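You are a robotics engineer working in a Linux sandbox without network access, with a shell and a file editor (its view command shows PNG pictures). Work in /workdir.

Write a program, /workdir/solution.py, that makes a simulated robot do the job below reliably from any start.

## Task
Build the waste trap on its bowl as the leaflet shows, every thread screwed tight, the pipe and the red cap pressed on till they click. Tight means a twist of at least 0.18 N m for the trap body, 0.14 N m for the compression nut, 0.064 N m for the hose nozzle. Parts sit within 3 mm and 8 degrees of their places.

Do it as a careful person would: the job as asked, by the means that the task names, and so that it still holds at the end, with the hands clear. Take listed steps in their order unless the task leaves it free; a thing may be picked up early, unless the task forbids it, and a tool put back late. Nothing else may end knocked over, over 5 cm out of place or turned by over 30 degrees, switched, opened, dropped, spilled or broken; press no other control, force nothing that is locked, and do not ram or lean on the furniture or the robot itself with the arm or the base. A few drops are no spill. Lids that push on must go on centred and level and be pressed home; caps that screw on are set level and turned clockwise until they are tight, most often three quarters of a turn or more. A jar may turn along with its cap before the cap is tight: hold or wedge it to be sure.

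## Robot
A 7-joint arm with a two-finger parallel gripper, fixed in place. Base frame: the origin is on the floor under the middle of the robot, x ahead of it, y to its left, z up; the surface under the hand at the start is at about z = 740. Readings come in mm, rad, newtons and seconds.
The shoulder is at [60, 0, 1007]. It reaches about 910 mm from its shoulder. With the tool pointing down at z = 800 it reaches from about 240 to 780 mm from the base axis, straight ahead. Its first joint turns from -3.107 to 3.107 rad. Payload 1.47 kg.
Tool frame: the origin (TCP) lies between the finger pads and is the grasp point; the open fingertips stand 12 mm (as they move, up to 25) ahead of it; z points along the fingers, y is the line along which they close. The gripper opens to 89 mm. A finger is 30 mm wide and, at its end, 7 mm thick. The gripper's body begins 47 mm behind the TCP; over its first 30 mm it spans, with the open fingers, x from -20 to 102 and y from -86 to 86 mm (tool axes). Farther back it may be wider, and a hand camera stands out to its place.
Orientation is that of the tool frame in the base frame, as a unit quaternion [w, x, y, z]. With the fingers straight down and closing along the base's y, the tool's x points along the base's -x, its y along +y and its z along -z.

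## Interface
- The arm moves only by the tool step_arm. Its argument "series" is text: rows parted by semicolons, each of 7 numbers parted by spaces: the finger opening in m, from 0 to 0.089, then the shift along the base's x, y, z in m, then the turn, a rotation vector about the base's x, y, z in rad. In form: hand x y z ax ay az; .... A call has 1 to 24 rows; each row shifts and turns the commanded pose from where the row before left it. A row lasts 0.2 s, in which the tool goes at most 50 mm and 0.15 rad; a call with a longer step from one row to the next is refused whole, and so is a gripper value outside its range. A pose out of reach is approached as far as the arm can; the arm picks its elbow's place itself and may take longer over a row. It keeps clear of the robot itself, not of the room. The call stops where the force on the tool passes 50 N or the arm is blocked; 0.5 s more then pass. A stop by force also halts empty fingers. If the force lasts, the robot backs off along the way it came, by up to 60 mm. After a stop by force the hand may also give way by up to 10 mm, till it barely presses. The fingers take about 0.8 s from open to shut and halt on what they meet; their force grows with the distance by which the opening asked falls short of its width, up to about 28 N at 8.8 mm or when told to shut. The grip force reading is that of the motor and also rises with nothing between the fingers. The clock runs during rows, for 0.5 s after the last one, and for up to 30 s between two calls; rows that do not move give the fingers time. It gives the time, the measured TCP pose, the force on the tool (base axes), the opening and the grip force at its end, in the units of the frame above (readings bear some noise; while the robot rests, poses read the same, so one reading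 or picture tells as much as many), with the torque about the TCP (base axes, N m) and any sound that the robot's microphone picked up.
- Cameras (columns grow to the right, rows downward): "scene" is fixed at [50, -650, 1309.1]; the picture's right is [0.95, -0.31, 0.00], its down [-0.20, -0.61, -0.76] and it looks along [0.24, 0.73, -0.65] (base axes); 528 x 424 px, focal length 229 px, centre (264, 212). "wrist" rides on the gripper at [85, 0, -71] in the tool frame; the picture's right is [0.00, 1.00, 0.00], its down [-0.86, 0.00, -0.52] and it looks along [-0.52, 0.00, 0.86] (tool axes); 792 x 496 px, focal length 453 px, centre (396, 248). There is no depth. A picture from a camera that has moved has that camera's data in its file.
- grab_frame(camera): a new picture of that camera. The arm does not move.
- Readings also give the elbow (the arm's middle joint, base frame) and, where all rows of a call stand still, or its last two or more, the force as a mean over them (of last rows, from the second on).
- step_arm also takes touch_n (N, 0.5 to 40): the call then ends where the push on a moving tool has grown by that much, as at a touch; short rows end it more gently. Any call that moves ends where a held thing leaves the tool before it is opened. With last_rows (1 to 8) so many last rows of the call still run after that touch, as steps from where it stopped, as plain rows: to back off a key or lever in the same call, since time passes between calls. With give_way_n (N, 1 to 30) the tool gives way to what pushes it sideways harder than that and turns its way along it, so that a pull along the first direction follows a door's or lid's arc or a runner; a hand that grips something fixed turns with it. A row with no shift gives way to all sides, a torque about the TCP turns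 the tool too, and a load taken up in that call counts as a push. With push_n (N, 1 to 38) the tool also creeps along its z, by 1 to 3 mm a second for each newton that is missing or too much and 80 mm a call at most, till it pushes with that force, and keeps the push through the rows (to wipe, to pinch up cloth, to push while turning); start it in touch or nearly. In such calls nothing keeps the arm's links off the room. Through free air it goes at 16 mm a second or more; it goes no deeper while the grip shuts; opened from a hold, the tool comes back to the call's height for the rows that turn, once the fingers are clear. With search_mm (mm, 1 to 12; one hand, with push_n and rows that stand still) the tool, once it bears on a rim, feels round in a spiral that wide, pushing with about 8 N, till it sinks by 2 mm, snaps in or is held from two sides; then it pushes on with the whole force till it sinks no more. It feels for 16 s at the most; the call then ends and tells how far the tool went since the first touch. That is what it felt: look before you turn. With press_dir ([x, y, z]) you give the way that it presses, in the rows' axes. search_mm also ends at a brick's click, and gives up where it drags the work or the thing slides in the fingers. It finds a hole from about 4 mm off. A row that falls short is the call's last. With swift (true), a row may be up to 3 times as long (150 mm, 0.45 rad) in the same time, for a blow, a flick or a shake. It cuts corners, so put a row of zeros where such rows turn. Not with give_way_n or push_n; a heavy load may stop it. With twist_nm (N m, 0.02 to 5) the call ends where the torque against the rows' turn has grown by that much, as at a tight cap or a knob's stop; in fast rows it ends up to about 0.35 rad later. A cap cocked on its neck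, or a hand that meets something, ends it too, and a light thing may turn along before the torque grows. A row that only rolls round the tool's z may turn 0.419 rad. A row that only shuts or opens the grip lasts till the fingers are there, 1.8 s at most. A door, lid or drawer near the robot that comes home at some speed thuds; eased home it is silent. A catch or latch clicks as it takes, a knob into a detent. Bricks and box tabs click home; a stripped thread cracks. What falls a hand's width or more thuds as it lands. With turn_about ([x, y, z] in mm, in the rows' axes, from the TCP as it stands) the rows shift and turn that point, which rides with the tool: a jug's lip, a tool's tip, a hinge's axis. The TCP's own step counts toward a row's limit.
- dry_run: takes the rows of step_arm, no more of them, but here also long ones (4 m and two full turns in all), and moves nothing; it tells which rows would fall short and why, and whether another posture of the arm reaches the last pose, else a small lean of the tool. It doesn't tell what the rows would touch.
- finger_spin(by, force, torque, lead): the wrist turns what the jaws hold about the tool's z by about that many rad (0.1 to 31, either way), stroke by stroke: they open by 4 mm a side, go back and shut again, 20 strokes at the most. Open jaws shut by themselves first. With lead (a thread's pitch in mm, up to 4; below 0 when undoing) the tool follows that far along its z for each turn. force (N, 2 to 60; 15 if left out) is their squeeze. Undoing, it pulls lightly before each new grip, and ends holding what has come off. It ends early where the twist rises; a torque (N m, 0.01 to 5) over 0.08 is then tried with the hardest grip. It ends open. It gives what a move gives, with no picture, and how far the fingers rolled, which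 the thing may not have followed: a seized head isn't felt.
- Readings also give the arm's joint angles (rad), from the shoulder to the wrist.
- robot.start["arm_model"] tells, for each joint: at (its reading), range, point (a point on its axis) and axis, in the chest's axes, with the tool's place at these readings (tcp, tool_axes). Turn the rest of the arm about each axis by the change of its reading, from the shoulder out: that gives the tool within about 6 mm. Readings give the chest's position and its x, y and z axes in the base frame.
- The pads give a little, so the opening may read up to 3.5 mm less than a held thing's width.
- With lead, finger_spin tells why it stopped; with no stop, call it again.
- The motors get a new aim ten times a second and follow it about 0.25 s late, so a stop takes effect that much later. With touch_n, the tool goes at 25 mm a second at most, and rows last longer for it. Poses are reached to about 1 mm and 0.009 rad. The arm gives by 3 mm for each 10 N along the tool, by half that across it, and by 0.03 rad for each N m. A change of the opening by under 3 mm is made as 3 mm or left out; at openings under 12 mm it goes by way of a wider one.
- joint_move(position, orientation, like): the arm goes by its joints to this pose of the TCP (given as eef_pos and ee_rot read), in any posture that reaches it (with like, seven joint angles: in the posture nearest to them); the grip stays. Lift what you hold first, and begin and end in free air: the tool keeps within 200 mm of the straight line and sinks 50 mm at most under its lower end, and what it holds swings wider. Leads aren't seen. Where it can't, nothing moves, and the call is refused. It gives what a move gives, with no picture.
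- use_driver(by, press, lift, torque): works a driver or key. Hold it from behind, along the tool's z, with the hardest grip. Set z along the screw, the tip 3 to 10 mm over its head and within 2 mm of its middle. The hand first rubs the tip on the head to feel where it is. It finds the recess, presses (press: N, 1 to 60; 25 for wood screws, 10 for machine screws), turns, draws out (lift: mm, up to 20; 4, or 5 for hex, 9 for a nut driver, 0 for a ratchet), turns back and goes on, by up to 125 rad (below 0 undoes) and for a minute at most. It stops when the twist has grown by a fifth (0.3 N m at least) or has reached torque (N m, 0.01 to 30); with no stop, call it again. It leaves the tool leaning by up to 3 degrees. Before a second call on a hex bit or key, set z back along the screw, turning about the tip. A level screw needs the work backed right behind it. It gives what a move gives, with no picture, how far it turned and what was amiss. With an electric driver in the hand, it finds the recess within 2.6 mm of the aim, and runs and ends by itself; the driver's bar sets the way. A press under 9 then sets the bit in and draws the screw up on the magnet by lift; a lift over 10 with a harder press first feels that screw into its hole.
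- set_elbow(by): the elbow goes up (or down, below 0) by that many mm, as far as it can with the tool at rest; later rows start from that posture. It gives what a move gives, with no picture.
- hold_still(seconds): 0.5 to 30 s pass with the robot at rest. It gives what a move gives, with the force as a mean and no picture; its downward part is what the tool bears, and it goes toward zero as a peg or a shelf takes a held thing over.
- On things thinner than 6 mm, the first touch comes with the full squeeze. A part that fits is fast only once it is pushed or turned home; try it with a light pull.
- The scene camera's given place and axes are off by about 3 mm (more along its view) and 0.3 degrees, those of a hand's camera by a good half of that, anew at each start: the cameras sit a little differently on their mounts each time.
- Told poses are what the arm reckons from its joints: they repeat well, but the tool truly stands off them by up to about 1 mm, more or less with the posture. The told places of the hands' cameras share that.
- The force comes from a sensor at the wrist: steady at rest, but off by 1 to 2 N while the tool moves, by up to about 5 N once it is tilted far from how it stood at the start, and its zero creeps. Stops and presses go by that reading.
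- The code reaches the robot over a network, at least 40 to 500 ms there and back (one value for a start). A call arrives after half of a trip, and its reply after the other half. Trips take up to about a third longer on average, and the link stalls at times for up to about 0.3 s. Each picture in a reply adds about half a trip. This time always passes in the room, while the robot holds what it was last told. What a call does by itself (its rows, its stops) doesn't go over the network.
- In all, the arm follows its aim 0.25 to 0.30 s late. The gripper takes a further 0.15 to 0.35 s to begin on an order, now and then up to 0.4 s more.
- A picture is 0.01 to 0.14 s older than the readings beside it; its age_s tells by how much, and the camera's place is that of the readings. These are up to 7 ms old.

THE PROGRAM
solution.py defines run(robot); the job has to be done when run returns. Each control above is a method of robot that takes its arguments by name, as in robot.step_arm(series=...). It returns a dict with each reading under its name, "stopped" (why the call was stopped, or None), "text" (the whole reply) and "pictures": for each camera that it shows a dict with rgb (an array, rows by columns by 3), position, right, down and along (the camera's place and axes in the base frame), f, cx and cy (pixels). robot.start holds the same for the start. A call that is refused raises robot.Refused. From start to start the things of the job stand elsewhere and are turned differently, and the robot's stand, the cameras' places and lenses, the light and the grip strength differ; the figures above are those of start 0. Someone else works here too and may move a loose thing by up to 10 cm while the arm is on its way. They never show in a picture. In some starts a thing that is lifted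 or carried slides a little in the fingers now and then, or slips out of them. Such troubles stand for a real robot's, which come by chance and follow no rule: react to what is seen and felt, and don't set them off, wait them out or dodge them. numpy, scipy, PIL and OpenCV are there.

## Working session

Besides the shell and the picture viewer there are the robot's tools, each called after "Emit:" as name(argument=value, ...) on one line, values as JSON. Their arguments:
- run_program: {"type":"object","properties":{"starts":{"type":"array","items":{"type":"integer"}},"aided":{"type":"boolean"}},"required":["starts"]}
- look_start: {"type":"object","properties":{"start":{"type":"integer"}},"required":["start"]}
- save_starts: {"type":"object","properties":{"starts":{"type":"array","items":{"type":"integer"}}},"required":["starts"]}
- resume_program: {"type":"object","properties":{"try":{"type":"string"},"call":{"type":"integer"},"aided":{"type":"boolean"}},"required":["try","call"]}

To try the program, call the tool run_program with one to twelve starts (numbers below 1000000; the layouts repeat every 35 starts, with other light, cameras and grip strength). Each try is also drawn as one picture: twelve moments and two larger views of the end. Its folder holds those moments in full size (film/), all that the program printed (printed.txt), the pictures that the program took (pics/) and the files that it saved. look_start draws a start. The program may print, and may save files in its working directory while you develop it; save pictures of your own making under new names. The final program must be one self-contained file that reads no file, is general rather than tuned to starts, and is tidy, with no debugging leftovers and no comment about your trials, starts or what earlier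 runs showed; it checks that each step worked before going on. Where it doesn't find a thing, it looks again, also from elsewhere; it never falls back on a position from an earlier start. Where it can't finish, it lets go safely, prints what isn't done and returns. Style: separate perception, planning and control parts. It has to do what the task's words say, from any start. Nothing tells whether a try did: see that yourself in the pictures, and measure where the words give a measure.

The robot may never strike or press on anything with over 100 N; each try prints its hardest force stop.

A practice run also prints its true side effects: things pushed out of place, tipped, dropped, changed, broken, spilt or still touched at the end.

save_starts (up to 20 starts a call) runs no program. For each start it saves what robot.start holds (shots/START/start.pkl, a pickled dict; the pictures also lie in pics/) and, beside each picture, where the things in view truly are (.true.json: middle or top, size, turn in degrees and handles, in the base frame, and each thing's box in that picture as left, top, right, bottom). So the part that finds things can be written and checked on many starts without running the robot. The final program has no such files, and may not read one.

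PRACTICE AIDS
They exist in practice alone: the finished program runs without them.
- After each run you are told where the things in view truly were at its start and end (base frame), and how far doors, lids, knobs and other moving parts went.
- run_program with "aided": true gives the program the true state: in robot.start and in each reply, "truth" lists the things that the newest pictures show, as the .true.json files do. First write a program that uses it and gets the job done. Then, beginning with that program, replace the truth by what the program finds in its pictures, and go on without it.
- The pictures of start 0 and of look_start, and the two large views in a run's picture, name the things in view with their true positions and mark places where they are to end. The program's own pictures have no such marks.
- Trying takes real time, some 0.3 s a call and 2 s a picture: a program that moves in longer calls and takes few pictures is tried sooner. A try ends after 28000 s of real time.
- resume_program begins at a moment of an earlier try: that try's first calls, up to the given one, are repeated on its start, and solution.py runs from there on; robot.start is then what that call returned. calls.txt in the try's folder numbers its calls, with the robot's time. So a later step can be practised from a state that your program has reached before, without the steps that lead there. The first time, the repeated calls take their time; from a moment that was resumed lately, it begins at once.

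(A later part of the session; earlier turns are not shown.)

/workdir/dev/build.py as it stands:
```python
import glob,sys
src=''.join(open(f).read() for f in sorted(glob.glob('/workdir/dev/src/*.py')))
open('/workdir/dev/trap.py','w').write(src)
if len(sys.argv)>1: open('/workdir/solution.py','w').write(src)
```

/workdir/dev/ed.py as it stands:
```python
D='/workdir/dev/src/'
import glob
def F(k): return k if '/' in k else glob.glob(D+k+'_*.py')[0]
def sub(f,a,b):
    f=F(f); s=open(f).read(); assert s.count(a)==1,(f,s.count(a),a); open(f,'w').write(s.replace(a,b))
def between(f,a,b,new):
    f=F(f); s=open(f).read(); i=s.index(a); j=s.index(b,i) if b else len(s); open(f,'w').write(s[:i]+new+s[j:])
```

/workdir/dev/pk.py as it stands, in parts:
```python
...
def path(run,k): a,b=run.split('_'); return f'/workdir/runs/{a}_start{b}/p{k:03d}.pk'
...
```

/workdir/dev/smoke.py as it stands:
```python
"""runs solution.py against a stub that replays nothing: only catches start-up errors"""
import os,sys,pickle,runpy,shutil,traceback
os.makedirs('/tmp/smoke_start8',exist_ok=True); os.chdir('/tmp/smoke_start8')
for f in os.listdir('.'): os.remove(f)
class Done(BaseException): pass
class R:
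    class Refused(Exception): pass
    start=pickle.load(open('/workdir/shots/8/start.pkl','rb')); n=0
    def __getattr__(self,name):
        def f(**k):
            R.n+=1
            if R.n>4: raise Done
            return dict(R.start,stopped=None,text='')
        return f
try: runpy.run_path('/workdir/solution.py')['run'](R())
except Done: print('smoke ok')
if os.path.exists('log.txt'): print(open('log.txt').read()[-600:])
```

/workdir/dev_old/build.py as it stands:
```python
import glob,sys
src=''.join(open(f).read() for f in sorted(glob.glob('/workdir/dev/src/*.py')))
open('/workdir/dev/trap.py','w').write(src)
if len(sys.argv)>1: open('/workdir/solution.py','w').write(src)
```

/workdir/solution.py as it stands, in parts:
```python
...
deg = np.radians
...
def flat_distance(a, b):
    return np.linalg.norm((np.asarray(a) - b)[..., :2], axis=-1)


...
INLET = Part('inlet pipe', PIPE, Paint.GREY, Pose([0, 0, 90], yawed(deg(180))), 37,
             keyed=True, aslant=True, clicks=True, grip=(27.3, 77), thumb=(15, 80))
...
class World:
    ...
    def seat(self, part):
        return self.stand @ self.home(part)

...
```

```bash
cd /workdir && cat dev/src/60_job.py
```

```text
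# ======================================================================================
# The job
# ======================================================================================

class Scout:
    """Takes the camera to things, and keeps the world up to date with what it shows."""

    MOST_SURVEYS = 8
    NEAR, FAR = 250, 430        # distances to look from

    def __init__(self, hand):
        self.hand, self.arm, self.planner, self.world = hand, hand.arm, hand.planner, hand.world
        self.surveys = 0

    def survey(self):
        """Looks the whole table over."""
        if self.surveys == self.MOST_SURVEYS:
            raise Setback('it is nowhere on the table')
        world, pictures, tools = self.world, [], self.planner.sweep(self.surveys % 2)
        self.surveys += 1
        self.arm.set_opening(89)
        for tool, q, reached in zip(tools, *self.planner.chain.solve(tools)):
            if reached:
                if pictures or world.stand is None:
                    self.arm.go_by_joints(tool, q)
                else:
                    self.hand.travel(tool, q)
                pictures.append(self.hand.picture())
        if not world.read_layout(pictures, self.arm.width):
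            raise Setback("the bowl's stand is not to be seen")
        world.read_parts(pictures, [part for part in PARTS if part not in world.built])

    def look_at(self, target, distance, but=None):
        """Two pictures of a point, from well apart."""
        pictures = []
        for tool, q in self.planner.views(target, distance, but, self.hand.grasp is not None):
            self.hand.travel(tool, q)
            pictures.append(self.hand.picture(past_load=True))
        return pictures

    def find_stand(self):
        """Finds the stand after it has been moved."""
        for distance in (370, 430, 490):
            pictures = self.look_at(self.world.stand.p + 40 * UP, distance)
            if pictures and self.world.read_stand(pictures):
                return
        raise Setback("the bowl's stand is not to be seen")

    def locate(self, part):
        """Finds a part from close by: on the trap if it left the hand there, else on the table."""
        world = self.world
        if part not in world.perched and part in world.left and flat_distance(world.left[part].p, world.seat(part).p) < 45:
            world.perched[part] = Pose(world.home(part).p, yawed(world.left[part].yaw - world.stand.yaw))
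        pose = self.inspect(part) if part in world.perched else None
        return self.find_loose(part) if pose is None else pose

    def find_loose(self, part):
        """Looks for a part where it was, then round there, then all over the table."""
        world, distance, surveys = self.world, self.NEAR, self.surveys
        self.arm.set_opening(89)
        target = self.last_place(part)
        for _ in range(8):
            if target is None:
                if self.surveys > surveys + 1:
                    break
                self.survey()
                target, distance = self.last_place(part) if part in world.loose else None, self.NEAR
                continue
            pictures = self.look_at(target, distance, part)
            if world.stand_has_moved(pictures):
                self.find_stand()
            world.read_parts(pictures, world.moved_parts(pictures, part))
            sighting = search(part, pictures, world)
            if sighting:
                world.loose[part] = sighting.pose
                if distance == self.NEAR and flat_distance(self.last_place(part), target) < 60:
                    world.left.pop(part, None)
                    return sighting.pose
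                target, distance = self.last_place(part), self.NEAR
            else:
                world.loose.pop(part, None)
                self.planner.failed.extend(picture.tool for picture in pictures)
                target, distance = (target if distance == self.NEAR else None), self.FAR
        if part in world.left:
            world.perched[part] = world.home(part)      # it may yet have caught on the trap
        raise Setback('it is not to be seen')

    def last_place(self, part):
        if part in self.world.loose:
            return self.world.loose[part].apply(part.shape.middle)
        if part in self.world.left:
            return np.array([*self.world.left[part].apply(part.shape.middle)[:2], TABLE + 2 * SLAB])
        return None

    def confirm(self, part):
        """Looks at a part once more from the standoff."""
        pose = self.world.recheck(part, self.hand.picture())
        if pose is None:
            self.planner.failed.append(self.arm.pose)
            raise Setback('it is no longer where it was')
        return pose

    def measure_hold(self, picture):
        grasp = self.hand.grasp
        grasp.hold = read_hold(grasp.part, grasp.hold, self.arm.pose, picture)

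    def inspect(self, part):
        """The pose of the part that was put on the trap, or None if it isn't there."""
        world = self.world
        self.arm.set_opening(89)
        for _ in range(2):
            pictures = self.look_at(world.seat(part).apply(part.shape.middle), 210, part)
            if pictures and world.track_stand(pictures, [(part.shape, world.stand @ world.perched[part])]):
                world.read_yaws(pictures)
                sighting = world.read_on_trap(part, (world.stand @ world.perched.pop(part)).yaw, pictures)
                if sighting:
                    world.perched[part] = world.stand.inverse() @ sighting.pose
                return sighting and sighting.pose
            self.find_stand()
        raise Setback('the trap could not be measured')

    def sight_trap(self, part):
        """Measures the trap, with a part on it, from where the hand is."""
        picture = self.hand.picture()
        if not self.world.track_stand([picture], [(part.shape, self.world.stand @ self.world.perched[part])]):
            raise Setback('the trap has been moved')
        return picture


class Job:
    """Builds the trap, part by part."""

    TRIES = 10              # for each part
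    CLICK_FORCE = 46.0      # a push fit goes home under less than this
    THUMB_FORCE = 12.0      # to press down what has no click to pass

    def __init__(self, robot):
        self.arm, self.world = Arm(robot), World()
        self.planner = Planner(Chain(robot.start), self.world)
        self.hand = Hand(self.arm, self.planner)
        self.scout = Scout(self.hand)
        self.clicks = 0         # how many clicks had been heard when the part at hand was picked up
        self.doubts = 0         # how often it has been taken home and yet not seen to sit right

    def run(self):
        for part in PARTS:
            if not self.fit(part):
                break
        self.stand_clear()
        left = [part.name for part in PARTS if part not in self.world.built]
        print('Not done: ' + ', '.join(left) + '.' if left else 'The trap is built.')

    def fit(self, part):
        """Gets a part home. After a setback it goes on from how things then stand."""
        self.planner.failed.clear()
        self.doubts = 0
        for _ in range(self.TRIES):
            try:
                self.bring(part)
                self.finish(part)
                return True
            except Setback as setback:
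                print(f'{part.name}: {setback}')
                self.recover()
        return False

    def recover(self):
        """Backs off, and sets down what the hand still holds."""
        hand, planner = self.hand, self.planner
        if self.world.stand is None:
            return
        try:
            if hand.grasp and hand.grasp.part in self.world.perched:
                hand.let_go()
            hand.back_off()
            if hand.grasp:
                part, pose = hand.grasp.part, hand.held
                turns = [resting_turn(hand.grasp, tilts) for tilts in ([0], [part.laid, -part.laid], [np.pi])][part is INLET:]
                turns += [pose.R, DOWN @ hand.grasp.hold.R]
                rests = (planner.resting_place(hand.grasp, R, planner.spots(part, pose.p)) for R in turns)
                rest = next((rest for rest in rests if rest is not None), None)
                if rest is not None:
                    self.put_down(rest)
        except Setback as setback:
            print(setback)

    def stand_clear(self):
        """Leaves the hand empty and well over everything."""
        arm, hand = self.arm, self.hand
        if self.world.stand is None:
            return
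        try:
            if hand.grasp:
                hand.touch_down(arm.aim.shifted(-10 * UP), 3, arm.pose.p[2] - TABLE)
                hand.let_go()
            q = self.planner.raised(arm.q, self.world.top() + 80, arm.opening, None)
            if q is not None:
                hand.go_over(self.planner.chain.forward(q)[0][0], q)
        except Setback as setback:
            print(setback)

    # ---- from the table to the trap

    def bring(self, part):
        """Gets a part onto the trap, after turning it or fetching it nearer if need be."""
        for _ in range(4):
            if self.hand.grasp:
                break
            pose = self.scout.locate(part)
            if self.world.entered(part, pose):
                self.world.loose.pop(part, None)
                self.world.perched[part] = self.world.stand.inverse() @ pose
                return
            self.world.loose[part] = pose = self.world.unsunk(part, pose)
            transfer = self.planner.transfer(part, pose, self.arm.q)
            if transfer is None:
                self.shove(part)
                continue
            self.pick(transfer.grasp)
            if transfer.rest is not None:
                self.put_down(transfer.rest)
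        if self.hand.grasp is None:
            raise Setback('it does not come to lie as it should')
        self.set_on()

    def shove(self, part):
        """Slides a part that can't be gripped where it lies to a better place."""
        pose = self.world.loose[part]
        self.planner.failed.clear()
        stroke = self.planner.shove(part, pose, self.arm.q)
        if stroke is None:
            raise Setback('there is no way to grip it')
        tool, shift = stroke
        self.arm.set_opening(0)
        self.hand.travel(tool.backed(STANDOFF))
        self.hand.shove(tool, shift)
        self.world.loose[part] = pose.shifted(shift)

    def pick(self, grasp):
        part, hand = grasp.part, self.hand
        self.arm.set_opening(grasp.opening)
        hand.travel(grasp.tool(self.world.loose[part]).backed(STANDOFF))
        hand.close_on(grasp, self.planner.above_floor(grasp, self.scout.confirm(part)))
        hand.lift()
        self.clicks = self.arm.clicks
        self.scout.measure_hold(hand.picture())

    def put_down(self, rest):
        hand = self.hand
        hand.travel(hand.grasp.tool(rest).shifted(30 * UP))
        self.scout.measure_hold(hand.picture())
        hand.set_down(rest)

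    def hover(self):
        """Holds the part over its seat, and measures both. Gives the pose that it would have on the seat."""
        hand, world, grasp = self.hand, self.world, self.hand.grasp
        part = grasp.part
        for _ in range(5):
            pose = self.planner.over_seat(grasp)
            if pose is None:
                raise Setback('the trap is out of reach in this grasp')
            hand.travel(grasp.tool(pose).shifted((part.mouth + HOVER) * UP))
            picture, pose = hand.picture(), world.stand.inverse() @ pose
            self.scout.measure_hold(picture)
            held = hand.held
            if not world.track_stand([picture], [(part.shape, held)]):
                self.scout.find_stand()
            elif flat_distance(held.p, (world.stand @ pose).p) < 5 and held.tilt < deg(5):
                return world.stand @ pose
        raise Setback('the trap could not be measured')

    def lower(self, seat):
        """Lowers the held part onto the trap. Gives whether it has met the trap as it should."""
        hand, grasp, part = self.hand, self.hand.grasp, self.hand.grasp.part
        if part.clicks or part.aslant and not hand.upright:
            tool = grasp.tool(seat.shifted((4 if part is INLET else max(part.thread - 2, 0)) * UP))
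            entry = grasp.tool(seat.shifted(part.mouth * UP))
            if hand.touch_down(entry, 3, entry.p[2] - tool.p[2]) is not None:
                hand.press(15 if part is INLET else 6, tool.p[2] + 2)
            return self.world.entered(part, hand.held) and not self.world.stand_has_moved([hand.picture()])
        entry, dip = seat.shifted(part.mouth * UP), 0.0
        if grasp.by_wall:       # its far side dips, and the more so if a leaning hand's outer finger would meet the trap first
            dip = deg(4) + 0.6 * max(angle_between(grasp.hold.axis, -UP) - part.lean, 0) * (part is not SEAL)
            entry = entry.turned(turn(dip * unit(np.cross(grasp.tool(entry).p - entry.p, UP))), entry.p)
        over = hand.touch_down(grasp.tool(entry), 1.5 if part.ring else 3, 7)
        return over is not None and over < (2 + 15 * dip if grasp.by_wall else 3 if part.ring else 1.5)

    def set_on(self):
        """Puts the held part on the trap, as far as this grasp takes it."""
        arm, hand, world, part = self.arm, self.hand, self.world, self.hand.grasp.part
        for _ in range(3):
            seat, height = self.hover(), arm.aim.p[2]
            if self.lower(seat):
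                pose = world.stand.inverse() @ hand.held
                if part.ring:
                    hand.let_go()
                if not (part.ring and hand.grasp):
                    world.perched[part] = pose
                    return
            arm.shift((height - arm.aim.p[2]) * UP, 4)
        raise Setback('it does not go on')

    # ---- home

    def finish(self, part):
        """Takes the part that sits on the trap home, and checks the result."""
        world = self.world
        (self.screw_home if part.thread else self.press_home)(part)
        world.perched[part] = world.home(part)
        seen = self.scout.inspect(part)
        if seen is None:
            raise Setback('it is not on the trap')
        miss = world.seat(part).inverse() @ seen
        slack = 2.5 if self.doubts < 3 else 4.0     # what stays so after being taken home again and again is the camera's error
        if np.hypot(*miss.p[:2]) > slack or not -5 < miss.p[2] < slack or miss.tilt > deg(2.4 * slack):
            self.doubts += 1
            raise Setback('it does not sit as it should')
        if part.keyed and abs(miss.yaw - part.lead_in) > deg(4.5 if part.thread else 7):
            if part.thread:
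                self.planner.overrun -= np.clip(miss.yaw - part.lead_in, -deg(6), deg(6)) / 2
                self.regrasp(part)
                self.hand.unscrew()
            raise Setback('it does not face as it should')
        del world.perched[part]
        world.built[part] = world.home(part) @ Pose(R=yawed(miss.yaw * part.keyed))

    def regrasp(self, part, roll=0.0):
        """Takes the part that sits on the trap from straight above, with room for a roll."""
        arm, hand, world, (radius, height) = self.arm, self.hand, self.world, part.grip
        hand.let_go()
        opening, pose = 2 * radius + Hand.REGRIP, Pose(world.perched[part].p, yawed(world.perched[part].yaw))
        tool = self.planner.from_above(part, opening, world.stand @ pose, height, roll)
        if tool is None:
            raise Setback('the trap is out of reach')
        arm.set_opening(opening)
        hand.travel(tool.backed(STANDOFF))
        grasp = Grasp(part, tool.inverse() @ world.stand @ pose, 2 * radius, opening)
        picture = self.scout.sight_trap(part)
        seen = refine(part.shape, world.stand @ pose, [picture], SEATED, (7, 5, 3, 2, 1.5))[0]
        hand.close_on(grasp, Pose(seen.p, yawed(seen.yaw if part.keyed else (world.stand @ pose).yaw)))

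    def screw_home(self, part):
        """Screws a part tight. One that has only just been set on has all its thread to go; else its height tells."""
        arm, hand, world = self.arm, self.hand, self.world
        height = min(world.perched[part].p[2] - world.home(part).p[2], part.thread)
        free = THREAD_ANGLE - 0.45 if hand.grasp else THREAD_ANGLE * max(height - 1.5, 0) / part.thread
        if hand.grasp is None or not hand.upright:
            self.regrasp(part)
        hand.press(3, arm.pose.p[2] - 4)
        if not hand.screw(free):
            raise Setback('it did not come tight')
        hand.let_go()

    def face(self, part):
        """Turns a part that sits loosely on the trap to its mark. It springs back a little when it is let go."""
        hand, world = self.hand, self.world
        for _ in range(4):
            seen = self.scout.inspect(part)
            if seen is None or not world.entered(part, seen):
                raise Setback('it is not on the trap')
            roll = wrap(seen.yaw - world.seat(part).yaw)
            if abs(roll) < deg(2):
                return
            self.regrasp(part, roll)
            hand.turn_by(wrap(hand.held.yaw - world.seat(part).yaw) + np.sign(roll) * deg(1.5), 0.1, hand.held.p, 0, twist_nm=0.5)
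            world.perched[part] = world.stand.inverse() @ hand.held
            hand.let_go()
        if abs(roll) > deg(5):
            raise Setback('it does not turn')

    def press_home(self, part):
        """Presses a part down: a push fit till it clicks, and a ring till it lies flat."""
        arm = self.arm
        self.hand.let_go()
        if part.keyed and arm.clicks == self.clicks:
            self.face(part)
        if part.clicks:
            wanted = self.CLICK_FORCE if arm.clicks == self.clicks else self.THUMB_FORCE
            force, _ = self.thumb(part, wanted)
            if arm.clicks == self.clicks and force < wanted - 2:
                raise Setback('it did not click')
            return
        pose = self.world.stand @ self.world.perched[part]
        high_side = bearing(pose.axis if pose.tilt > deg(8) else arm.pose.R[:, 1])
        if not any(self.thumb(part, self.THUMB_FORCE, across)[1] < 2 for across in heading(high_side + deg([0, 90, 45, 135]))):
            raise Setback('it does not go down')

    def thumb(self, part, force, across=None):
        """Presses the part on the trap down with the fingertips, unless it is felt to lie flat already.

        Gives the force, and how far over its seat it then is.
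        """
        arm, hand, world = self.arm, self.hand, self.world
        planned, (opening, height) = world.seat(part), part.thumb
        tool = self.planner.from_above(part, opening, planned, height, across=across)
        if tool is None:
            raise Setback('the trap is out of reach')
        arm.set_opening(opening)
        hand.travel(tool.backed(30))
        self.scout.sight_trap(part)
        tool = tool.shifted(world.seat(part).p - planned.p)
        if part.rim:
            narrow, level = part.rim
            arm.set_opening(narrow)
            hand.spread(tool.shifted((level + fingertip(narrow) - height - fingertip(opening)) * UP), opening)
        over = hand.touch_down(tool, 2, 6)
        if over is None or part.clicks and over > 0.6 * part.mouth:
            raise Setback('the fingers did not meet it where they should')
        force = hand.press(force, tool.p[2] - 10, till_click=part.clicks) if part.clicks or over > 1 else 0
        over = arm.pose.p[2] - tool.p[2]
        hand.withdraw(30)
        return force, over


def run(robot):
    Job(robot).run()
```

```bash
cd /workdir && cat dev/src/15_kit.py dev/src/28_world.py
```

```text
def fingertip(opening):
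    """How far the fingertips stand ahead of the TCP."""
    return np.sqrt(55 ** 2 - (opening / 2 - 9.2) ** 2) - 29.8


@functools.lru_cache(maxsize=None)
def fingers(opening):
    """Both fingers in the tool frame: pads, the ribs behind them, and knuckles."""
    tip, pieces = fingertip(opening), []
    for side in (-1, 1):
        for half_width, ys, zs in ((15, (0, 7), (-36, 0)), (9, (7, 14), (-45, -10)), (13, (3, 29), (-62, -33))):
            pieces.append(Block((-half_width, half_width), side * (opening / 2 + np.array(ys)), tip + np.array(zs)))
    return Shape(*pieces)


CAMERA = Pose([85, 0, -71], pitched(deg(-31.11)) @ yawed(deg(90)))      # in the tool frame, as designed
PALM = Shape(Block((-20, 20), (-86, 86), (-95, -47)), Block((-38, 38), (-52, 52), (-165, -77)),
             Block((-47, 47), (-14, 14), (-28, 2), CAMERA), Block((20, 95), (-25, 25), (-135, -85)),
             Lathe([(0, -280), (48, -280), (48, -165), (0, -165)]))


# ======================================================================================
# The kit
# ======================================================================================

class Paint(enum.IntEnum):
    CLOTH, WOOD, GREY, GREEN, BLUE, RED, BROWN, BLACK = range(8)


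@dataclass(eq=False)
class Part:
    name: str
    shape: Shape
    paint: Paint
    seat: Pose                  # its place in the finished trap, in the stand's frame
    mouth: float                # how far over its seat it first meets the trap
    ring: bool = False          # it is thin and flat, and waits on a peg
    keyed: bool = False         # it has a side branch, so its turn about its axis matters
    lead_in: float = 0.0        # how far short of its mark it should come tight, since tightening what goes on it turns it on
    laid: float = np.pi / 2     # the tilt at which to lay it on its side, so that it stays there
    aslant: bool = False        # it may be set on the trap with the hand at a slant, and finished from above
    clicks: bool = False        # it is a push fit
    grip: tuple = None          # to hold it across: radius of the band, and the fingertips' height on it
    wall: tuple = None          # to hold a ring by its wall: inner and outer radius
    lean: float = 0.0           # how far the hand leans to get under that wall while the ring is on its peg
    thread: float = 0.0         # how far it sinks while it is screwed on
    twist: float = 0.0          # the twist at which it counts as tight (N m)
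    firm: float = 0.0           # the twist that takes it to the end of its thread, so that it stays tight
    thumb: tuple = None         # to press it down with the fingertips: their opening, and their height on it
    rim: tuple = None           # likewise, to feel whether it has caught on the rim that it goes over
    snags: tuple = ()           # how it may catch on the trap: tilted so far, so far aside and so far over its seat

    def by_wall(self, width):
        """Whether fingers that are so far apart hold it by its wall."""
        return self.ring and width < self.wall[0]


BRANCH = 66.0       # from the pipe's axis to its spigot's
THREAD_ANGLE = 6 * np.pi        # how far each thread turns till it is tight
PEG = 26.0          # height of the rings on their pegs
BOSS = 2.0          # how far a peg stands up inside its ring

SEAL = Part('sealing ring', SEALING_RING, Paint.BLACK, Pose([0, 0, 46]), 15,
            ring=True, wall=(24.4, 28.9), lean=deg(22), thumb=(52, SEALING_RING.height), rim=(40, 15),
            snags=((deg(16), 1, 8.5), (deg(52), 13.5, 4)))
TRAP = Part('trap body', BODY, Paint.GREY, Pose([0, 0, 50], yawed(deg(90))), 11,
            keyed=True, lead_in=deg(2), grip=(24.8, 56), thread=9, twist=0.18, firm=0.32)
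WASHER = Part('compression washer', BLUE_WASHER, Paint.BLUE, Pose([0, 0, 116.2]), 3.8,
              ring=True, wall=(20, 22.7), thumb=(40, BLUE_WASHER.height))
LOCKNUT = Part('compression nut', NUT, Paint.GREY, Pose([0, 0, 109]), 11,
               grip=(28.3, 3), thread=9, twist=0.14, firm=0.3)
INLET = Part('inlet pipe', PIPE, Paint.GREY, Pose([0, 0, 90], yawed(deg(180))), 37,
             keyed=True, aslant=True, clicks=True, grip=(27.3, 77), thumb=(15, 80))
SPOUT = Part('hose nozzle', NOZZLE, Paint.GREY, Pose([-BRANCH, 0, 151]), 11,
             laid=deg(100), aslant=True, grip=(14.3, 3), thread=7, twist=0.064, firm=0.18)
PLUG = Part('red cap', CAP, Paint.RED, Pose([-BRANCH, 0, 175]), 10,
            laid=deg(102), aslant=True, clicks=True, grip=(11.8, 2), thumb=(0, CAP.height))
GASKET = Part('flat washer', FLAT_WASHER, Paint.BROWN, Pose([0, 0, 170]), 10,
              ring=True, grip=(22.9, -0.3), wall=(18.3, 22.9), thumb=(15, FLAT_WASHER.height))
PARTS = (SEAL, TRAP, WASHER, LOCKNUT, INLET, SPOUT, PLUG, GASKET)       # in the leaflet's order


class World:
    """What is known to be on the table."""

    def __init__(self):
        self.lens = Lens()
        self.outline = None     # corners of the table top
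        self.boards = []        # pairs of shape and pose: the boards and their pegs
        self.leaflet = []       # likewise
        self.stand = None
        self.built = {}         # parts on the trap, with their poses in the stand's frame
        self.perched = {}       # likewise the part that is on the trap, but has not been found to be home yet
        self.loose = {}         # other parts, with their poses
        self.left = {}          # parts that have left the hand and not been seen since, with their poses at that time

    def tower(self):
        return [(BOWL, self.stand), (LUG, self.stand)] + [(part.shape, self.stand @ pose) for part, pose in self.built.items()]

    def slabs(self):
        """The flat things on which parts may stand."""
        return [thing for thing in self.boards if thing[0] is BOARD] + [(PLATE, self.stand)]

    def overhangs(self, points):
        """How far points lie outside each slab, seen from above."""
        return np.array([np.max(np.abs(pose.local(points))[..., :2] - shape.pieces[0].half[:2], -1) for shape, pose in self.slabs()])

    def floor(self, points):
        return TABLE + SLAB * (self.overhangs(points).min(0) < 0)

    def from_slab_edges(self, points):
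        return np.abs(self.overhangs(points)).min(0)

    def unsunk(self, part, pose):
        """A part's pose, raised onto the floor under it if it was seen a little lower than that."""
        points = pose.apply(part.shape.cloud(6))
        foot = points[points[:, 2].argmin()]
        depth = self.floor(foot) - foot[2]
        return pose.shifted(depth * UP) if 0 < depth < 4 else pose

    def gap(self, part, pose):
        """How far a part is from anything that it could rest on: the table, the slabs and the trap."""
        points = pose.apply(part.shape.cloud(6))
        return min(clearance(points, self.slabs() + self.tower()), points[:, 2].min() - TABLE)

    def others(self, but=None):
        """The leaflet and the parts that are not home yet."""
        parts = {**self.loose, **{part: self.stand @ pose for part, pose in self.perched.items()}}
        return self.leaflet + [(part.shape, pose) for part, pose in parts.items() if part is not but]

    def covers(self, but=None):
        """The things that may hide a part, or be taken for one."""
        return self.others(but) + self.tower()

    def obstacles(self, but=None):
        return self.covers(but) + [thing for thing in self.boards if thing[0] is not BOARD]

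    def top(self):
        """A height that nothing but the leaflet stands over, not even a part that has been lost from sight."""
        tops = [pose.apply(shape.cloud(8))[:, 2].max() for shape, pose in self.covers()[len(self.leaflet):]]
        return max(*tops, TABLE + SLAB + 2 * PIPE.radius)

    def whole(self):
        """The stand and the trap so far as one shape."""
        return joined((STAND, Pose()), *((part.shape, pose) for part, pose in self.built.items() if not part.ring))

    def host(self):
        """The upper end of the trap so far as one shape, and the pose of its frame in the stand's."""
        rigid = [part for part in self.built if not part.ring]
        if not rigid:
            return STAND, Pose()
        base = [part for part in rigid if part.keyed][-1]
        frame = self.built[base]
        return joined(*((part.shape, frame.inverse() @ self.built[part]) for part in rigid[rigid.index(base):])), frame

    def home(self, part):
        """Where a part belongs, in the stand's frame. What goes on the pipe goes by the pipe as it truly stands."""
        if INLET in self.built and part is not INLET:
            return self.built[INLET] @ INLET.seat.inverse() @ part.seat
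        return part.seat

    def seat(self, part):
        return self.stand @ self.home(part)

    def entered(self, part, pose):
        """Whether a part sits far enough on the trap to be screwed or pressed home from there."""
        seat = self.seat(part)
        highest = 0.6 * part.mouth if part.clicks else part.thread + 2.3 if part.aslant else part.mouth + 2
        return flat_distance(pose.p, seat.p) < 3.5 and pose.p[2] - seat.p[2] < highest and pose.tilt < deg(25 if part.ring else 9)

    def branches(self):
        return [pose.apply(piece.cloud(8)) for part, pose in self.built.items() for piece in part.shape.pieces[1:]]

    def read_layout(self, pictures, opening):
        """Finds the table, the boards, the stand and the leaflet in a survey, and sets the camera right by them."""
        self.lens.balance(pictures)
        centre = np.mean([picture.camera.p for picture in pictures], 0)
        raised, ground = (Ground(pictures, height, centre, 900) for height in (TABLE + SLAB, TABLE))
        boards, stand = find_boards(pictures, raised), find_stand(pictures, raised, self.branches())
        if stand is None:
            return False
        self.boards, self.stand = boards, stand
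        *slabs, (_, self.stand) = calibrate(self.lens, pictures, self.slabs(), opening)
        self.boards = [(shape, Pose([*slabs[k // 2][1].p[:2], TABLE], pose.R)) for k, (shape, pose) in enumerate(boards)]
        self.stand.p[2] = TABLE
        self.outline = find_table(ground, self.slabs())
        leaflet = find_leaflet(pictures, ground, self.outline)
        self.leaflet = self.leaflet if leaflet is None else [(LEAFLET, leaflet)]
        return True

    def read_parts(self, pictures, parts):
        """Finds loose parts afresh, the large ones first so that no small one is seen in them."""
        for part in parts:
            self.loose.pop(part, None)
        for part in sorted(parts, key=lambda part: (part.ring, -part.shape.radius)):
            sighting = search(part, pictures, self)
            if sighting:
                self.loose[part] = sighting.pose

    def read_stand(self, pictures):
        """Finds the stand anew in pictures taken round its last place."""
        stand = find_stand(pictures, Ground(pictures, TABLE + SLAB, self.stand.p, 300), self.branches())
        if stand is None:
            return False
        stand, sharpness = refine(self.whole(), stand, pictures, doubt((3, 3, 1), (1e-4, 1e-4, 0.03)), (6, 4, 3, 2, 1.5))
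        if sharpness > 0.25:
            self.stand = stand
        return sharpness > 0.25

    def track_stand(self, pictures, covers):
        """Follows the stand through a small shift, going by the top of the trap in the end. False if it isn't there."""
        if self.stand_has_moved(pictures):
            return False
        firmness = doubt((3, 3, 0.5), (1e-4, 1e-4, 0.03))
        stand, sharpness = refine(self.whole(), self.stand, pictures, firmness, (10, 7, 5, 3, 2), covers)
        if sharpness < 0.2:
            return False
        shape, frame = self.host()
        top = refine(shape, stand @ frame, pictures, doubt((0.7, 0.7, 0.3), (1e-4, 1e-4, 1e-3)), (3, 2, 1.5), covers)[0]
        self.stand = top @ frame.inverse()
        return True

    def recheck(self, part, picture):
        """A loose part's pose as mended by one close picture, or None if it doesn't show there."""
        covers, pose = self.covers(part), self.loose[part]
        firmness = doubt((1.5, 1.5, 0.4), (1e-4, 1e-4, 0.03)) if pose.tilt % np.pi < 1e-2 else doubt((1.5, 1.5, 1), (0.02,) * 3)
        evidence = Evidence(picture, part, self)
        pose, sharpness = refine(part.shape, pose, [picture], firmness, (8, 6, 4, 3, 2, 1.5), covers)
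        agreement, judged = evidence.agreement(pose)
        if judged > 0.25 and agreement < 0.35 and sharpness < 0.45:
            return None
        self.loose[part] = pose if sharpness > 0.2 else self.loose[part]
        return self.loose[part]

    def read_on_trap(self, part, yaw, pictures):
        """The best sighting of a part on top of the trap, be it home or not, or None. A keyed one is likely at a yaw."""
        seat, tower = Pose(self.seat(part).p, yawed(yaw)), self.tower()
        shifts = [part.mouth * share * UP for share in np.linspace(0, 1, int(part.mouth / 8) + 2)]
        shifts += [(part.mouth + 2) * UP + 6 * out for out in heading(deg([0, 90, 180, 270]))]
        guesses = [seat.shifted(shift) for shift in shifts]
        for tilt, aside, rise in part.snags:
            guesses += [Pose(seat.p + aside * out + rise * UP, turn(tilt * np.cross(UP, out)))
                        for out in heading(np.linspace(0, 2 * np.pi, int(28 * tilt), endpoint=False))]
        found = [sight_mounted(part, guess, pictures, tower) for guess in guesses]
        found[0].merit += 0.03
        best = max(found, key=lambda sighting: sighting.merit)
        for angles in (np.arange(0, 360, 20), np.arange(-12, 13, 3)) if part.keyed else ():
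            found = [sight_mounted(part, best.pose @ Pose(R=yawed(a)), pictures, tower) for a in deg(angles)]
            best = max(found, key=lambda sighting: sighting.merit)
        return best if best.merit > (0.7 if part.paint == Paint.GREY else 0.45) else None

    def read_yaws(self, pictures):
        """Mends the yaws of the keyed parts on the trap."""
        for part, pose in self.built.items():
            if part.keyed:
                covers = [thing for thing in self.tower() if thing[0] is not part.shape]
                guesses = [self.stand @ pose @ Pose(R=yawed(a)) for a in deg([0, -4, 4])]
                fits = [refine(part.shape, guess, pictures, TURNING, (6, 4, 3, 2), covers) for guess in guesses]
                self.built[part] = Pose(pose.p, yawed(max(fits, key=lambda fit: fit[1])[0].yaw - self.stand.yaw))

    def stand_has_moved(self, pictures):
        """Whether the pictures show table where the stand's plate should be."""
        points, bare = self.stand.apply(Block((-64, 64), (-64, 64), (SLAB, SLAB + 0.1)).cloud(8)), []
        for picture in pictures:
            pixels = picture.project(points)
            u, v = np.round(pixels[picture.shows(pixels)]).astype(int).T
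            bare.extend(picture.paints[v, u] == Paint.CLOTH)
        return np.sum(bare) > 8 + 0.02 * len(bare)

    def moved_parts(self, pictures, but):
        """The loose parts that the pictures should show in their places, but don't."""
        moved = []
        for part, pose in self.loose.items():
            if part is not but:
                verdicts = [Evidence(picture, part, self).agreement(pose) for picture in pictures]
                agreements = [agreement for agreement, judged in verdicts if judged > 0.5]
                if agreements and max(agreements) < 0.3:
                    moved.append(part)
        return moved
```

```bash
cd /workdir && cp -r dev/src dev/src_v11 && python3 - <<'E'
import sys; sys.path.insert(0,'dev')
from ed import sub
sub('28','''        return flat_distance(pose.p, seat.p) < 3.5 and pose.p[2] - seat.p[2] < highest and pose.tilt < deg(25 if part.ring else 9)
''','''        aside = 6 if part is INLET else 3.5     # at that depth the pipe can only be in its bore
        return flat_distance(pose.p, seat.p) < aside and pose.p[2] - seat.p[2] < highest and pose.tilt < deg(25 if part.ring else 9)
''')
E
python3 dev/build.py x && python3 dev/smoke.py; wc -l solution.py; head -c 1500 solution.py; grep -n "open(\|pickle\|np.load\|imwrite\|truth" solution.py; cp solution.py dev/cand_077.py
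```

```text
smoke ok
2727 solution.py
"""Builds the waste trap on its bowl as the leaflet shows.

Sections: geometry, the kit's shapes, perception, planning, control, and the job itself.
Lengths are in mm and angles in rad; poses are in the base frame unless said otherwise.
"""
import copy
import enum
import functools
import itertools
from dataclasses import dataclass

import cv2
import numpy as np
from scipy import ndimage
from scipy.linalg import block_diag
from scipy.spatial.transform import Rotation


# ======================================================================================
# Geometry
# ======================================================================================

X, Y, UP = np.eye(3)
DOWN = np.diag([-1.0, 1.0, -1.0])       # the tool's axes when it points straight down
deg = np.radians


def unit(v):
    v = np.asarray(v, float)
    return v / np.maximum(np.linalg.norm(v, axis=-1, keepdims=True), 1e-12)


def turn(vector):
    """Rotation matrices of rotation vectors."""
    return Rotation.from_rotvec(vector).as_matrix()


def turn_vector(matrix):
    return Rotation.from_matrix(matrix).as_rotvec()


def yawed(angle):
    return turn(np.multiply.outer(angle, UP))


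def pitched(angle):
    return turn(np.multiply.outer(angle, Y))


def heading(angle):
    angle = np.asarray(angle, float)
    return np.stack([np.cos(angle), np.sin(angle), np.zeros_like(angle)], -1)


def bearing(v):
    v = np.asarray(v)
    return np.arctan2(v[..., 1], v[..., 0])


def wrap(angle):
    return (angle +
```

Emit:
run_program(starts=[320,321,322,323,324,325,326,327,328,329,330,331])

```text
start 320: the program ran to its end; ended at 1278 s after 577 calls; force stops 0; side effects: none; picture: runs/077_start320/film.png
truly, at the start (base frame, mm): trap bowl stand middle [501.0, 392.0, 770.0], turned -168.0 degrees; sealing ring middle [273.0, 528.0, 768.0], turned -55.0 degrees; compression washer middle [215.0, 609.0, 769.0], turned -55.0 degrees; flat washer middle [717.0, 84.0, 768.0], turned -34.0 degrees; trap body middle [415.0, 577.0, 787.0], turned 49.0 degrees; compression nut middle [371.0, 729.0, 761.0], turned -34.0 degrees; inlet pipe middle [841.0, 164.0, 764.0], turned -31.0 degrees; hose nozzle middle [733.0, 161.0, 769.0], turned -123.0 degrees; blanking cap middle [517.0, 179.0, 746.0], turned -95.0 degrees; inlet parts board middle [706.0, 175.0, 759.0], turned -34.0 degrees
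truly, at the end (base frame, mm): trap bowl stand middle [500.0, 392.0, 770.0], turned -172.0 degrees; sealing ring middle [500.0, 392.0, 788.0], turned -88.0 degrees; flat washer middle [500.0, 392.0, 912.0], turned -7.0 degrees; trap body middle [503.0, 379.0, 825.0], turned -170.0 degrees; compression nut middle [500.0, 392.0, 858.0], turned -57.0 degrees; inlet pipe middle [525.0, 396.0, 875.0], turned -171.0 degrees; hose nozzle middle [566.0, 402.0, 908.0], turned -110.0 degrees; blanking cap middle [566.0, 402.0, 921.0], turned -19.0 degrees; trap leaflet middle [701.0, 599.0, 873.0], turned -45.0 degrees; trap parts board middle [301.0, 609.0, 754.0], turned -55.0 degrees; inlet parts board middle [706.0, 175.0, 759.0], turned -34.0 degrees
The trap is built.

start 321: the program ran to its end; ended at 1260 s after 612 calls; force stops 0; side effects: none; picture: runs/077_start321/film.png
truly, at the start (base frame, mm): trap bowl stand middle [501.0, 417.0, 770.0], turned -9.0 degrees; sealing ring middle [246.0, 558.0, 768.0], turned -27.0 degrees; compression washer middle [157.0, 603.0, 769.0], turned -27.0 degrees; flat washer middle [674.0, 110.0, 768.0], turned -43.0 degrees; trap body middle [289.0, 763.0, 787.0], turned -120.0 degrees; compression nut middle [359.0, 623.0, 759.0], turned 150.0 degrees; inlet pipe middle [679.0, 239.0, 771.0], turned -38.0 degrees; hose nozzle middle [743.0, 143.0, 769.0], turned -26.0 degrees; blanking cap middle [618.0, 101.0, 758.0], turned 88.0 degrees
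truly, at the end (base frame, mm): trap bowl stand middle [501.0, 417.0, 770.0], turned -11.0 degrees; flat washer middle [501.0, 417.0, 912.0], turned -6.0 degrees; trap body middle [505.0, 429.0, 825.0], turned -16.0 degrees; compression nut middle [501.0, 417.0, 858.0], turned -169.0 degrees; inlet pipe middle [477.0, 423.0, 875.0], turned -13.0 degrees; hose nozzle middle [437.0, 432.0, 908.0], turned -37.0 degrees; blanking cap middle [437.0, 432.0, 921.0], turned 163.0 degrees; trap leaflet middle [688.0, 611.0, 873.0], turned -41.0 degrees; inlet parts board middle [678.0, 202.0, 759.0], turned -43.0 degrees
sealing ring: it has left the fingers
sealing ring: the fingers missed it
trap body: it is no longer where it was
The trap is built.

start 322: the program ran to its end; ended at 1032 s after 493 calls; force stops 0; side effects: none; picture: runs/077_start322/film.png
truly, at the start (base frame, mm): trap bowl stand middle [361.0, 350.0, 770.0], turned -149.0 degrees; sealing ring middle [114.0, 448.0, 768.0], turned -44.0 degrees; compression washer middle [43.0, 518.0, 769.0], turned -44.0 degrees; flat washer middle [512.0, 58.0, 768.0], turned -56.0 degrees; trap body middle [279.0, 551.0, 787.0], turned -109.0 degrees; compression nut middle [117.0, 634.0, 761.0], turned 135.0 degrees; inlet pipe middle [549.0, 154.0, 771.0], turned 126.0 degrees; hose nozzle middle [492.0, 128.0, 769.0], turned 147.0 degrees; blanking cap middle [402.0, 115.0, 758.0], turned -62.0 degrees; trap parts board middle [127.0, 533.0, 754.0], turned -44.0 degrees
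truly, at the end (base frame, mm): trap bowl stand middle [361.0, 349.0, 770.0], turned -151.0 degrees; sealing ring middle [361.0, 351.0, 788.0], turned -89.0 degrees; flat washer middle [361.0, 349.0, 912.0], turned -23.0 degrees; trap body middle [367.0, 338.0, 825.0], turned -151.0 degrees; compression nut middle [361.0, 349.0, 858.0], turned 93.0 degrees; inlet pipe middle [383.0, 361.0, 875.0], turned -152.0 degrees; hose nozzle middle [419.0, 380.0, 908.0], turned 174.0 degrees; blanking cap middle [419.0, 380.0, 921.0], turned -106.0 degrees; trap leaflet middle [581.0, 502.0, 873.0], turned -44.0 degrees; inlet parts board middle [535.0, 147.0, 759.0], turned -56.0 degrees; trap parts board middle [127.0, 533.0, 754.0], turned -44.0 degrees
The trap is built.

start 323: the program ran to its end; ended at 1100 s after 502 calls; force stops 0; side effects: none; picture: runs/077_start323/film.png
truly, at the start (base frame, mm): trap bowl stand middle [358.0, 354.0, 770.0], turned 7.0 degrees; sealing ring middle [163.0, 489.0, 768.0], turned -41.0 degrees; compression washer middle [87.0, 555.0, 769.0], turned -41.0 degrees; flat washer middle [520.0, 72.0, 768.0], turned -49.0 degrees; trap body middle [299.0, 614.0, 787.0], turned 60.0 degrees; compression nut middle [122.0, 666.0, 761.0], turned -167.0 degrees; inlet pipe middle [587.0, 200.0, 797.0], turned -49.0 degrees; hose nozzle middle [609.0, 84.0, 769.0], turned -46.0 degrees; blanking cap middle [554.0, 325.0, 758.0], turned -112.0 degrees; inlet parts board middle [533.0, 164.0, 759.0], turned -49.0 degrees
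truly, at the end (base frame, mm): trap bowl stand middle [358.0, 354.0, 770.0], turned 7.0 degrees; flat washer middle [357.0, 354.0, 912.0], turned -5.0 degrees; trap body middle [356.0, 367.0, 825.0], turned 10.0 degrees; compression nut middle [358.0, 354.0, 858.0], turned 121.0 degrees; inlet pipe middle [333.0, 352.0, 875.0], turned 4.0 degrees; hose nozzle middle [292.0, 349.0, 908.0], turned -39.0 degrees; blanking cap middle [292.0, 349.0, 921.0], turned -159.0 degrees; inlet parts board middle [533.0, 164.0, 759.0], turned -49.0 degrees; trap leaflet middle [567.0, 585.0, 873.0], turned -49.0 degrees; trap parts board middle [171.0, 575.0, 754.0], turned -41.0 degrees
The trap is built.

start 324: the program ran to its end; ended at 1204 s after 624 calls; force stops 0; side effects: none; picture: runs/077_start324/film.png
truly, at the start (base frame, mm): trap bowl stand middle [280.0, 333.0, 770.0], turned 144.0 degrees; sealing ring middle [132.0, 474.0, 768.0], turned -54.0 degrees; compression washer middle [73.0, 555.0, 769.0], turned -54.0 degrees; flat washer middle [552.0, 110.0, 768.0], turned -48.0 degrees; trap body middle [180.0, 573.0, 787.0], turned -133.0 degrees; compression nut middle [100.0, 661.0, 760.0], turned -174.0 degrees; inlet pipe middle [663.0, 138.0, 764.0], turned -42.0 degrees; hose nozzle middle [584.0, 36.0, 757.0], turned -86.0 degrees; blanking cap middle [597.0, 306.0, 758.0], turned 135.0 degrees; inlet parts board middle [564.0, 202.0, 759.0], turned -48.0 degrees
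truly, at the end (base frame, mm): trap bowl stand middle [280.0, 332.0, 770.0], turned 133.0 degrees; flat washer middle [281.0, 332.0, 912.0], turned 2.0 degrees; trap body middle [271.0, 323.0, 825.0], turned 134.0 degrees; compression nut middle [280.0, 332.0, 858.0], turned 132.0 degrees; inlet pipe middle [297.0, 314.0, 875.0], turned 134.0 degrees; hose nozzle middle [326.0, 285.0, 908.0], turned 76.0 degrees; blanking cap middle [326.0, 285.0, 921.0], turned 166.0 degrees; trap parts board middle [159.0, 556.0, 754.0], turned -54.0 degrees
compression washer: it has left the fingers
red cap: it is no longer where it was
red cap: it has left the fingers
red cap: the fingers missed it
The trap is built.

start 325: the program ran to its end; ended at 1172 s after 524 calls; force stops 0; side effects: none; picture: runs/077_start325/film.png
truly, at the start (base frame, mm): trap bowl stand middle [482.0, 99.0, 770.0], turned -67.0 degrees; sealing ring middle [394.0, 360.0, 768.0], turned -99.0 degrees; compression washer middle [410.0, 459.0, 769.0], turned -99.0 degrees; flat washer middle [405.0, -283.0, 768.0], turned -89.0 degrees; trap body middle [607.0, 369.0, 787.0], turned -177.0 degrees; compression nut middle [618.0, 475.0, 758.0], turned 103.0 degrees; inlet pipe middle [494.0, -306.0, 771.0], turned -72.0 degrees; hose nozzle middle [555.0, -216.0, 769.0], turned 179.0 degrees; blanking cap middle [584.0, -112.0, 758.0], turned 71.0 degrees; trap parts board middle [471.0, 398.0, 754.0], turned -99.0 degrees; trap leaflet middle [767.0, 4.0, 873.0], turned -87.0 degrees
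truly, at the end (base frame, mm): trap bowl stand middle [482.0, 99.0, 770.0], turned -67.0 degrees; flat washer middle [482.0, 99.0, 912.0], turned -46.0 degrees; trap body middle [494.0, 104.0, 825.0], turned -66.0 degrees; compression nut middle [482.0, 99.0, 858.0], turned 48.0 degrees; inlet pipe middle [473.0, 122.0, 875.0], turned -69.0 degrees; hose nozzle middle [458.0, 161.0, 908.0], turned 97.0 degrees; blanking cap middle [458.0, 161.0, 921.0], turned 27.0 degrees; trap leaflet middle [767.0, 4.0, 873.0], turned -87.0 degrees; trap parts board middle [471.0, 398.0, 754.0], turned -99.0 degrees; inlet parts board middle [473.0, -221.0, 759.0], turned -89.0 degrees
truly, parts that move: worktop joint sample thumb wheel turns from 0 (shut) to 1080 (open) degrees: 0 at the start, 0 to 0 on the way, 0 at the end
The trap is built.

start 326: the program ran to its end; ended at 1209 s after 568 calls; force stops 0; side effects: none; picture: runs/077_start326/film.png
truly, at the start (base frame, mm): trap bowl stand middle [385.0, 378.0, 770.0], turned 94.0 degrees; sealing ring middle [174.0, 524.0, 768.0], turned -56.0 degrees; compression washer middle [118.0, 607.0, 769.0], turned -56.0 degrees; flat washer middle [634.0, 113.0, 768.0], turned -37.0 degrees; trap body middle [17.0, 704.0, 767.0], turned 32.0 degrees; compression nut middle [192.0, 650.0, 761.0], turned 109.0 degrees; inlet pipe middle [673.0, 252.0, 797.0], turned -36.0 degrees; hose nozzle middle [618.0, 197.0, 769.0], turned 46.0 degrees; blanking cap middle [543.0, 243.0, 758.0], turned 21.0 degrees; trap parts board middle [204.0, 605.0, 754.0], turned -56.0 degrees
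truly, at the end (base frame, mm): trap bowl stand middle [385.0, 378.0, 770.0], turned 88.0 degrees; flat washer middle [384.0, 378.0, 912.0], turned -5.0 degrees; trap body middle [372.0, 378.0, 825.0], turned 88.0 degrees; compression nut middle [385.0, 378.0, 858.0], turned 67.0 degrees; inlet pipe middle [384.0, 353.0, 875.0], turned 88.0 degrees; hose nozzle middle [382.0, 312.0, 908.0], turned 104.0 degrees; blanking cap middle [382.0, 312.0, 921.0], turned -29.0 degrees; trap leaflet middle [580.0, 651.0, 873.0], turned -48.0 degrees; trap parts board middle [204.0, 605.0, 754.0], turned -56.0 degrees; inlet parts board middle [628.0, 205.0, 759.0], turned -37.0 degrees
trap body: it is no longer where it was
The trap is built.

start 327: the program ran to its end; ended at 1175 s after 509 calls; force stops 0; side effects: none; picture: runs/077_start327/film.png
truly, at the start (base frame, mm): trap bowl stand middle [254.0, 420.0, 770.0], turned 170.0 degrees; sealing ring middle [36.0, 578.0, 768.0], turned -59.0 degrees; compression washer middle [-14.0, 664.0, 769.0], turned -59.0 degrees; flat washer middle [544.0, 102.0, 768.0], turned -41.0 degrees; trap body middle [218.0, 630.0, 787.0], turned 39.0 degrees; compression nut middle [114.0, 630.0, 761.0], turned 102.0 degrees; inlet pipe middle [594.0, 237.0, 797.0], turned -41.0 degrees; hose nozzle middle [527.0, 184.0, 769.0], turned 75.0 degrees; blanking cap middle [497.0, 309.0, 758.0], turned -144.0 degrees; trap parts board middle [71.0, 657.0, 754.0], turned -59.0 degrees
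truly, at the end (base frame, mm): trap bowl stand middle [254.0, 420.0, 770.0], turned 169.0 degrees; flat washer middle [254.0, 420.0, 912.0], turned 19.0 degrees; trap body middle [251.0, 407.0, 825.0], turned 170.0 degrees; compression nut middle [254.0, 420.0, 858.0], turned 83.0 degrees; inlet pipe middle [278.0, 416.0, 875.0], turned 171.0 degrees; hose nozzle middle [319.0, 409.0, 908.0], turned 55.0 degrees; blanking cap middle [319.0, 409.0, 921.0], turned -162.0 degrees; trap leaflet middle [550.0, 602.0, 873.0], turned -44.0 degrees; trap parts board middle [71.0, 657.0, 754.0], turned -59.0 degrees
The trap is built.

start 328: the program ran to its end; ended at 1306 s after 581 calls; force stops 0; side effects: none; picture: runs/077_start328/film.png
truly, at the start (base frame, mm): trap bowl stand middle [339.0, 419.0, 770.0], turned 37.0 degrees; sealing ring middle [59.0, 573.0, 768.0], turned -62.0 degrees; compression washer middle [13.0, 662.0, 769.0], turned -62.0 degrees; flat washer middle [489.0, 154.0, 768.0], turned -50.0 degrees; trap body middle [180.0, 605.0, 787.0], turned -175.0 degrees; compression nut middle [109.0, 766.0, 761.0], turned -17.0 degrees; inlet pipe middle [670.0, 253.0, 765.0], turned -83.0 degrees; hose nozzle middle [479.0, 251.0, 769.0], turned 53.0 degrees; blanking cap middle [388.0, 173.0, 758.0], turned 57.0 degrees; trap leaflet middle [532.0, 635.0, 873.0], turned -46.0 degrees; trap parts board middle [98.0, 650.0, 754.0], turned -62.0 degrees
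truly, at the end (base frame, mm): trap bowl stand middle [339.0, 419.0, 770.0], turned 37.0 degrees; flat washer middle [339.0, 419.0, 912.0], turned -11.0 degrees; trap body middle [331.0, 429.0, 825.0], turned 38.0 degrees; compression nut middle [339.0, 419.0, 858.0], turned -41.0 degrees; inlet pipe middle [319.0, 404.0, 875.0], turned 38.0 degrees; hose nozzle middle [287.0, 378.0, 908.0], turned 75.0 degrees; blanking cap middle [287.0, 378.0, 921.0], turned 30.0 degrees; trap leaflet middle [532.0, 635.0, 873.0], turned -46.0 degrees; inlet parts board middle [504.0, 245.0, 759.0], turned -50.0 degrees; trap parts board middle [98.0, 650.0, 754.0], turned -62.0 degrees
sealing ring: it has left the fingers
The trap is built.

start 329: the program ran to its end; ended at 1375 s after 606 calls; force stops 0; side effects: none; picture: runs/077_start329/film.png
truly, at the start (base frame, mm): trap bowl stand middle [301.0, 327.0, 770.0], turned -49.0 degrees; flat washer middle [484.0, 37.0, 768.0], turned -50.0 degrees; trap body middle [260.0, 550.0, 787.0], turned -63.0 degrees; compression nut middle [98.0, 666.0, 761.0], turned 159.0 degrees; inlet pipe middle [554.0, 163.0, 797.0], turned -50.0 degrees; hose nozzle middle [484.0, 140.0, 769.0], turned -63.0 degrees; blanking cap middle [489.0, 242.0, 758.0], turned -71.0 degrees; trap leaflet middle [470.0, 602.0, 873.0], turned -48.0 degrees; inlet parts board middle [499.0, 128.0, 759.0], turned -50.0 degrees; trap parts board middle [115.0, 533.0, 754.0], turned -47.0 degrees
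truly, at the end (base frame, mm): trap bowl stand middle [300.0, 326.0, 770.0], turned -53.0 degrees; flat washer middle [300.0, 327.0, 912.0], turned -4.0 degrees; trap body middle [310.0, 334.0, 825.0], turned -54.0 degrees; compression nut middle [300.0, 326.0, 858.0], turned 118.0 degrees; inlet pipe middle [285.0, 346.0, 875.0], turned -54.0 degrees; hose nozzle middle [261.0, 380.0, 908.0], turned 38.0 degrees; blanking cap middle [261.0, 380.0, 921.0], turned 180.0 degrees; inlet parts board middle [499.0, 128.0, 759.0], turned -50.0 degrees; trap leaflet middle [470.0, 602.0, 873.0], turned -48.0 degrees; trap parts board middle [115.0, 533.0, 754.0], turned -47.0 degrees
inlet pipe: it has left the fingers
red cap: the arm was stopped on its way (stopped in row 5: the arm was blocked (arm near the robot's body); the commanded pose is now the measured one)
The trap is built.

start 330: the program ran to its end; ended at 1172 s after 590 calls; force stops 0; side effects: none; picture: runs/077_start330/film.png
truly, at the start (base frame, mm): trap bowl stand middle [391.0, 447.0, 770.0], turned 61.0 degrees; sealing ring middle [223.0, 586.0, 768.0], turned -24.0 degrees; compression washer middle [132.0, 627.0, 769.0], turned -24.0 degrees; flat washer middle [620.0, 163.0, 768.0], turned -45.0 degrees; trap body middle [308.0, 703.0, 787.0], turned 14.0 degrees; compression nut middle [53.0, 639.0, 758.0], turned -161.0 degrees; inlet pipe middle [588.0, 242.0, 774.0], turned -87.0 degrees; hose nozzle middle [703.0, 169.0, 769.0], turned 74.0 degrees; blanking cap middle [535.0, 203.0, 758.0], turned 70.0 degrees; trap parts board middle [206.0, 670.0, 754.0], turned -24.0 degrees
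truly, at the end (base frame, mm): trap bowl stand middle [389.0, 446.0, 770.0], turned 52.0 degrees; sealing ring middle [390.0, 446.0, 788.0], turned -101.0 degrees; flat washer middle [389.0, 446.0, 912.0], turned -2.0 degrees; trap body middle [379.0, 454.0, 825.0], turned 51.0 degrees; compression nut middle [389.0, 446.0, 858.0], turned 49.0 degrees; inlet pipe middle [374.0, 427.0, 875.0], turned 52.0 degrees; hose nozzle middle [348.0, 394.0, 908.0], turned 121.0 degrees; blanking cap middle [348.0, 394.0, 921.0], turned 178.0 degrees; trap leaflet middle [626.0, 662.0, 873.0], turned -44.0 degrees; inlet parts board middle [628.0, 255.0, 759.0], turned -45.0 degrees; trap parts board middle [206.0, 670.0, 754.0], turned -24.0 degrees
sealing ring: it has left the fingers
trap body: it is no longer where it was
The trap is built.

start 331: the program ran to its end; ended at 1170 s after 588 calls; force stops 0; side effects: none; picture: runs/077_start331/film.png
truly, at the start (base frame, mm): trap bowl stand middle [315.0, 396.0, 770.0], turned 156.0 degrees; sealing ring middle [160.0, 567.0, 768.0], turned -41.0 degrees; compression washer middle [84.0, 633.0, 769.0], turned -41.0 degrees; flat washer middle [575.0, 174.0, 768.0], turned -41.0 degrees; trap body middle [347.0, 674.0, 784.0], turned 18.0 degrees; compression nut middle [137.0, 811.0, 758.0], turned 4.0 degrees; inlet pipe middle [625.0, 310.0, 797.0], turned -41.0 degrees; hose nozzle middle [682.0, 214.0, 769.0], turned 41.0 degrees; blanking cap middle [478.0, 300.0, 758.0], turned 80.0 degrees; inlet parts board middle [577.0, 267.0, 759.0], turned -41.0 degrees
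truly, at the end (base frame, mm): trap bowl stand middle [315.0, 396.0, 770.0], turned 153.0 degrees; flat washer middle [314.0, 397.0, 912.0], turned -4.0 degrees; trap body middle [309.0, 384.0, 825.0], turned 154.0 degrees; compression nut middle [315.0, 396.0, 857.0], turned 6.0 degrees; inlet pipe middle [337.0, 385.0, 875.0], turned 154.0 degrees; hose nozzle middle [374.0, 367.0, 908.0], turned 6.0 degrees; blanking cap middle [374.0, 367.0, 921.0], turned 38.0 degrees; trap parts board middle [168.0, 653.0, 754.0], turned -41.0 degrees; inlet parts board middle [577.0, 267.0, 759.0], turned -41.0 degrees; trap leaflet middle [562.0, 675.0, 873.0], turned -45.0 degrees
The trap is built.
```

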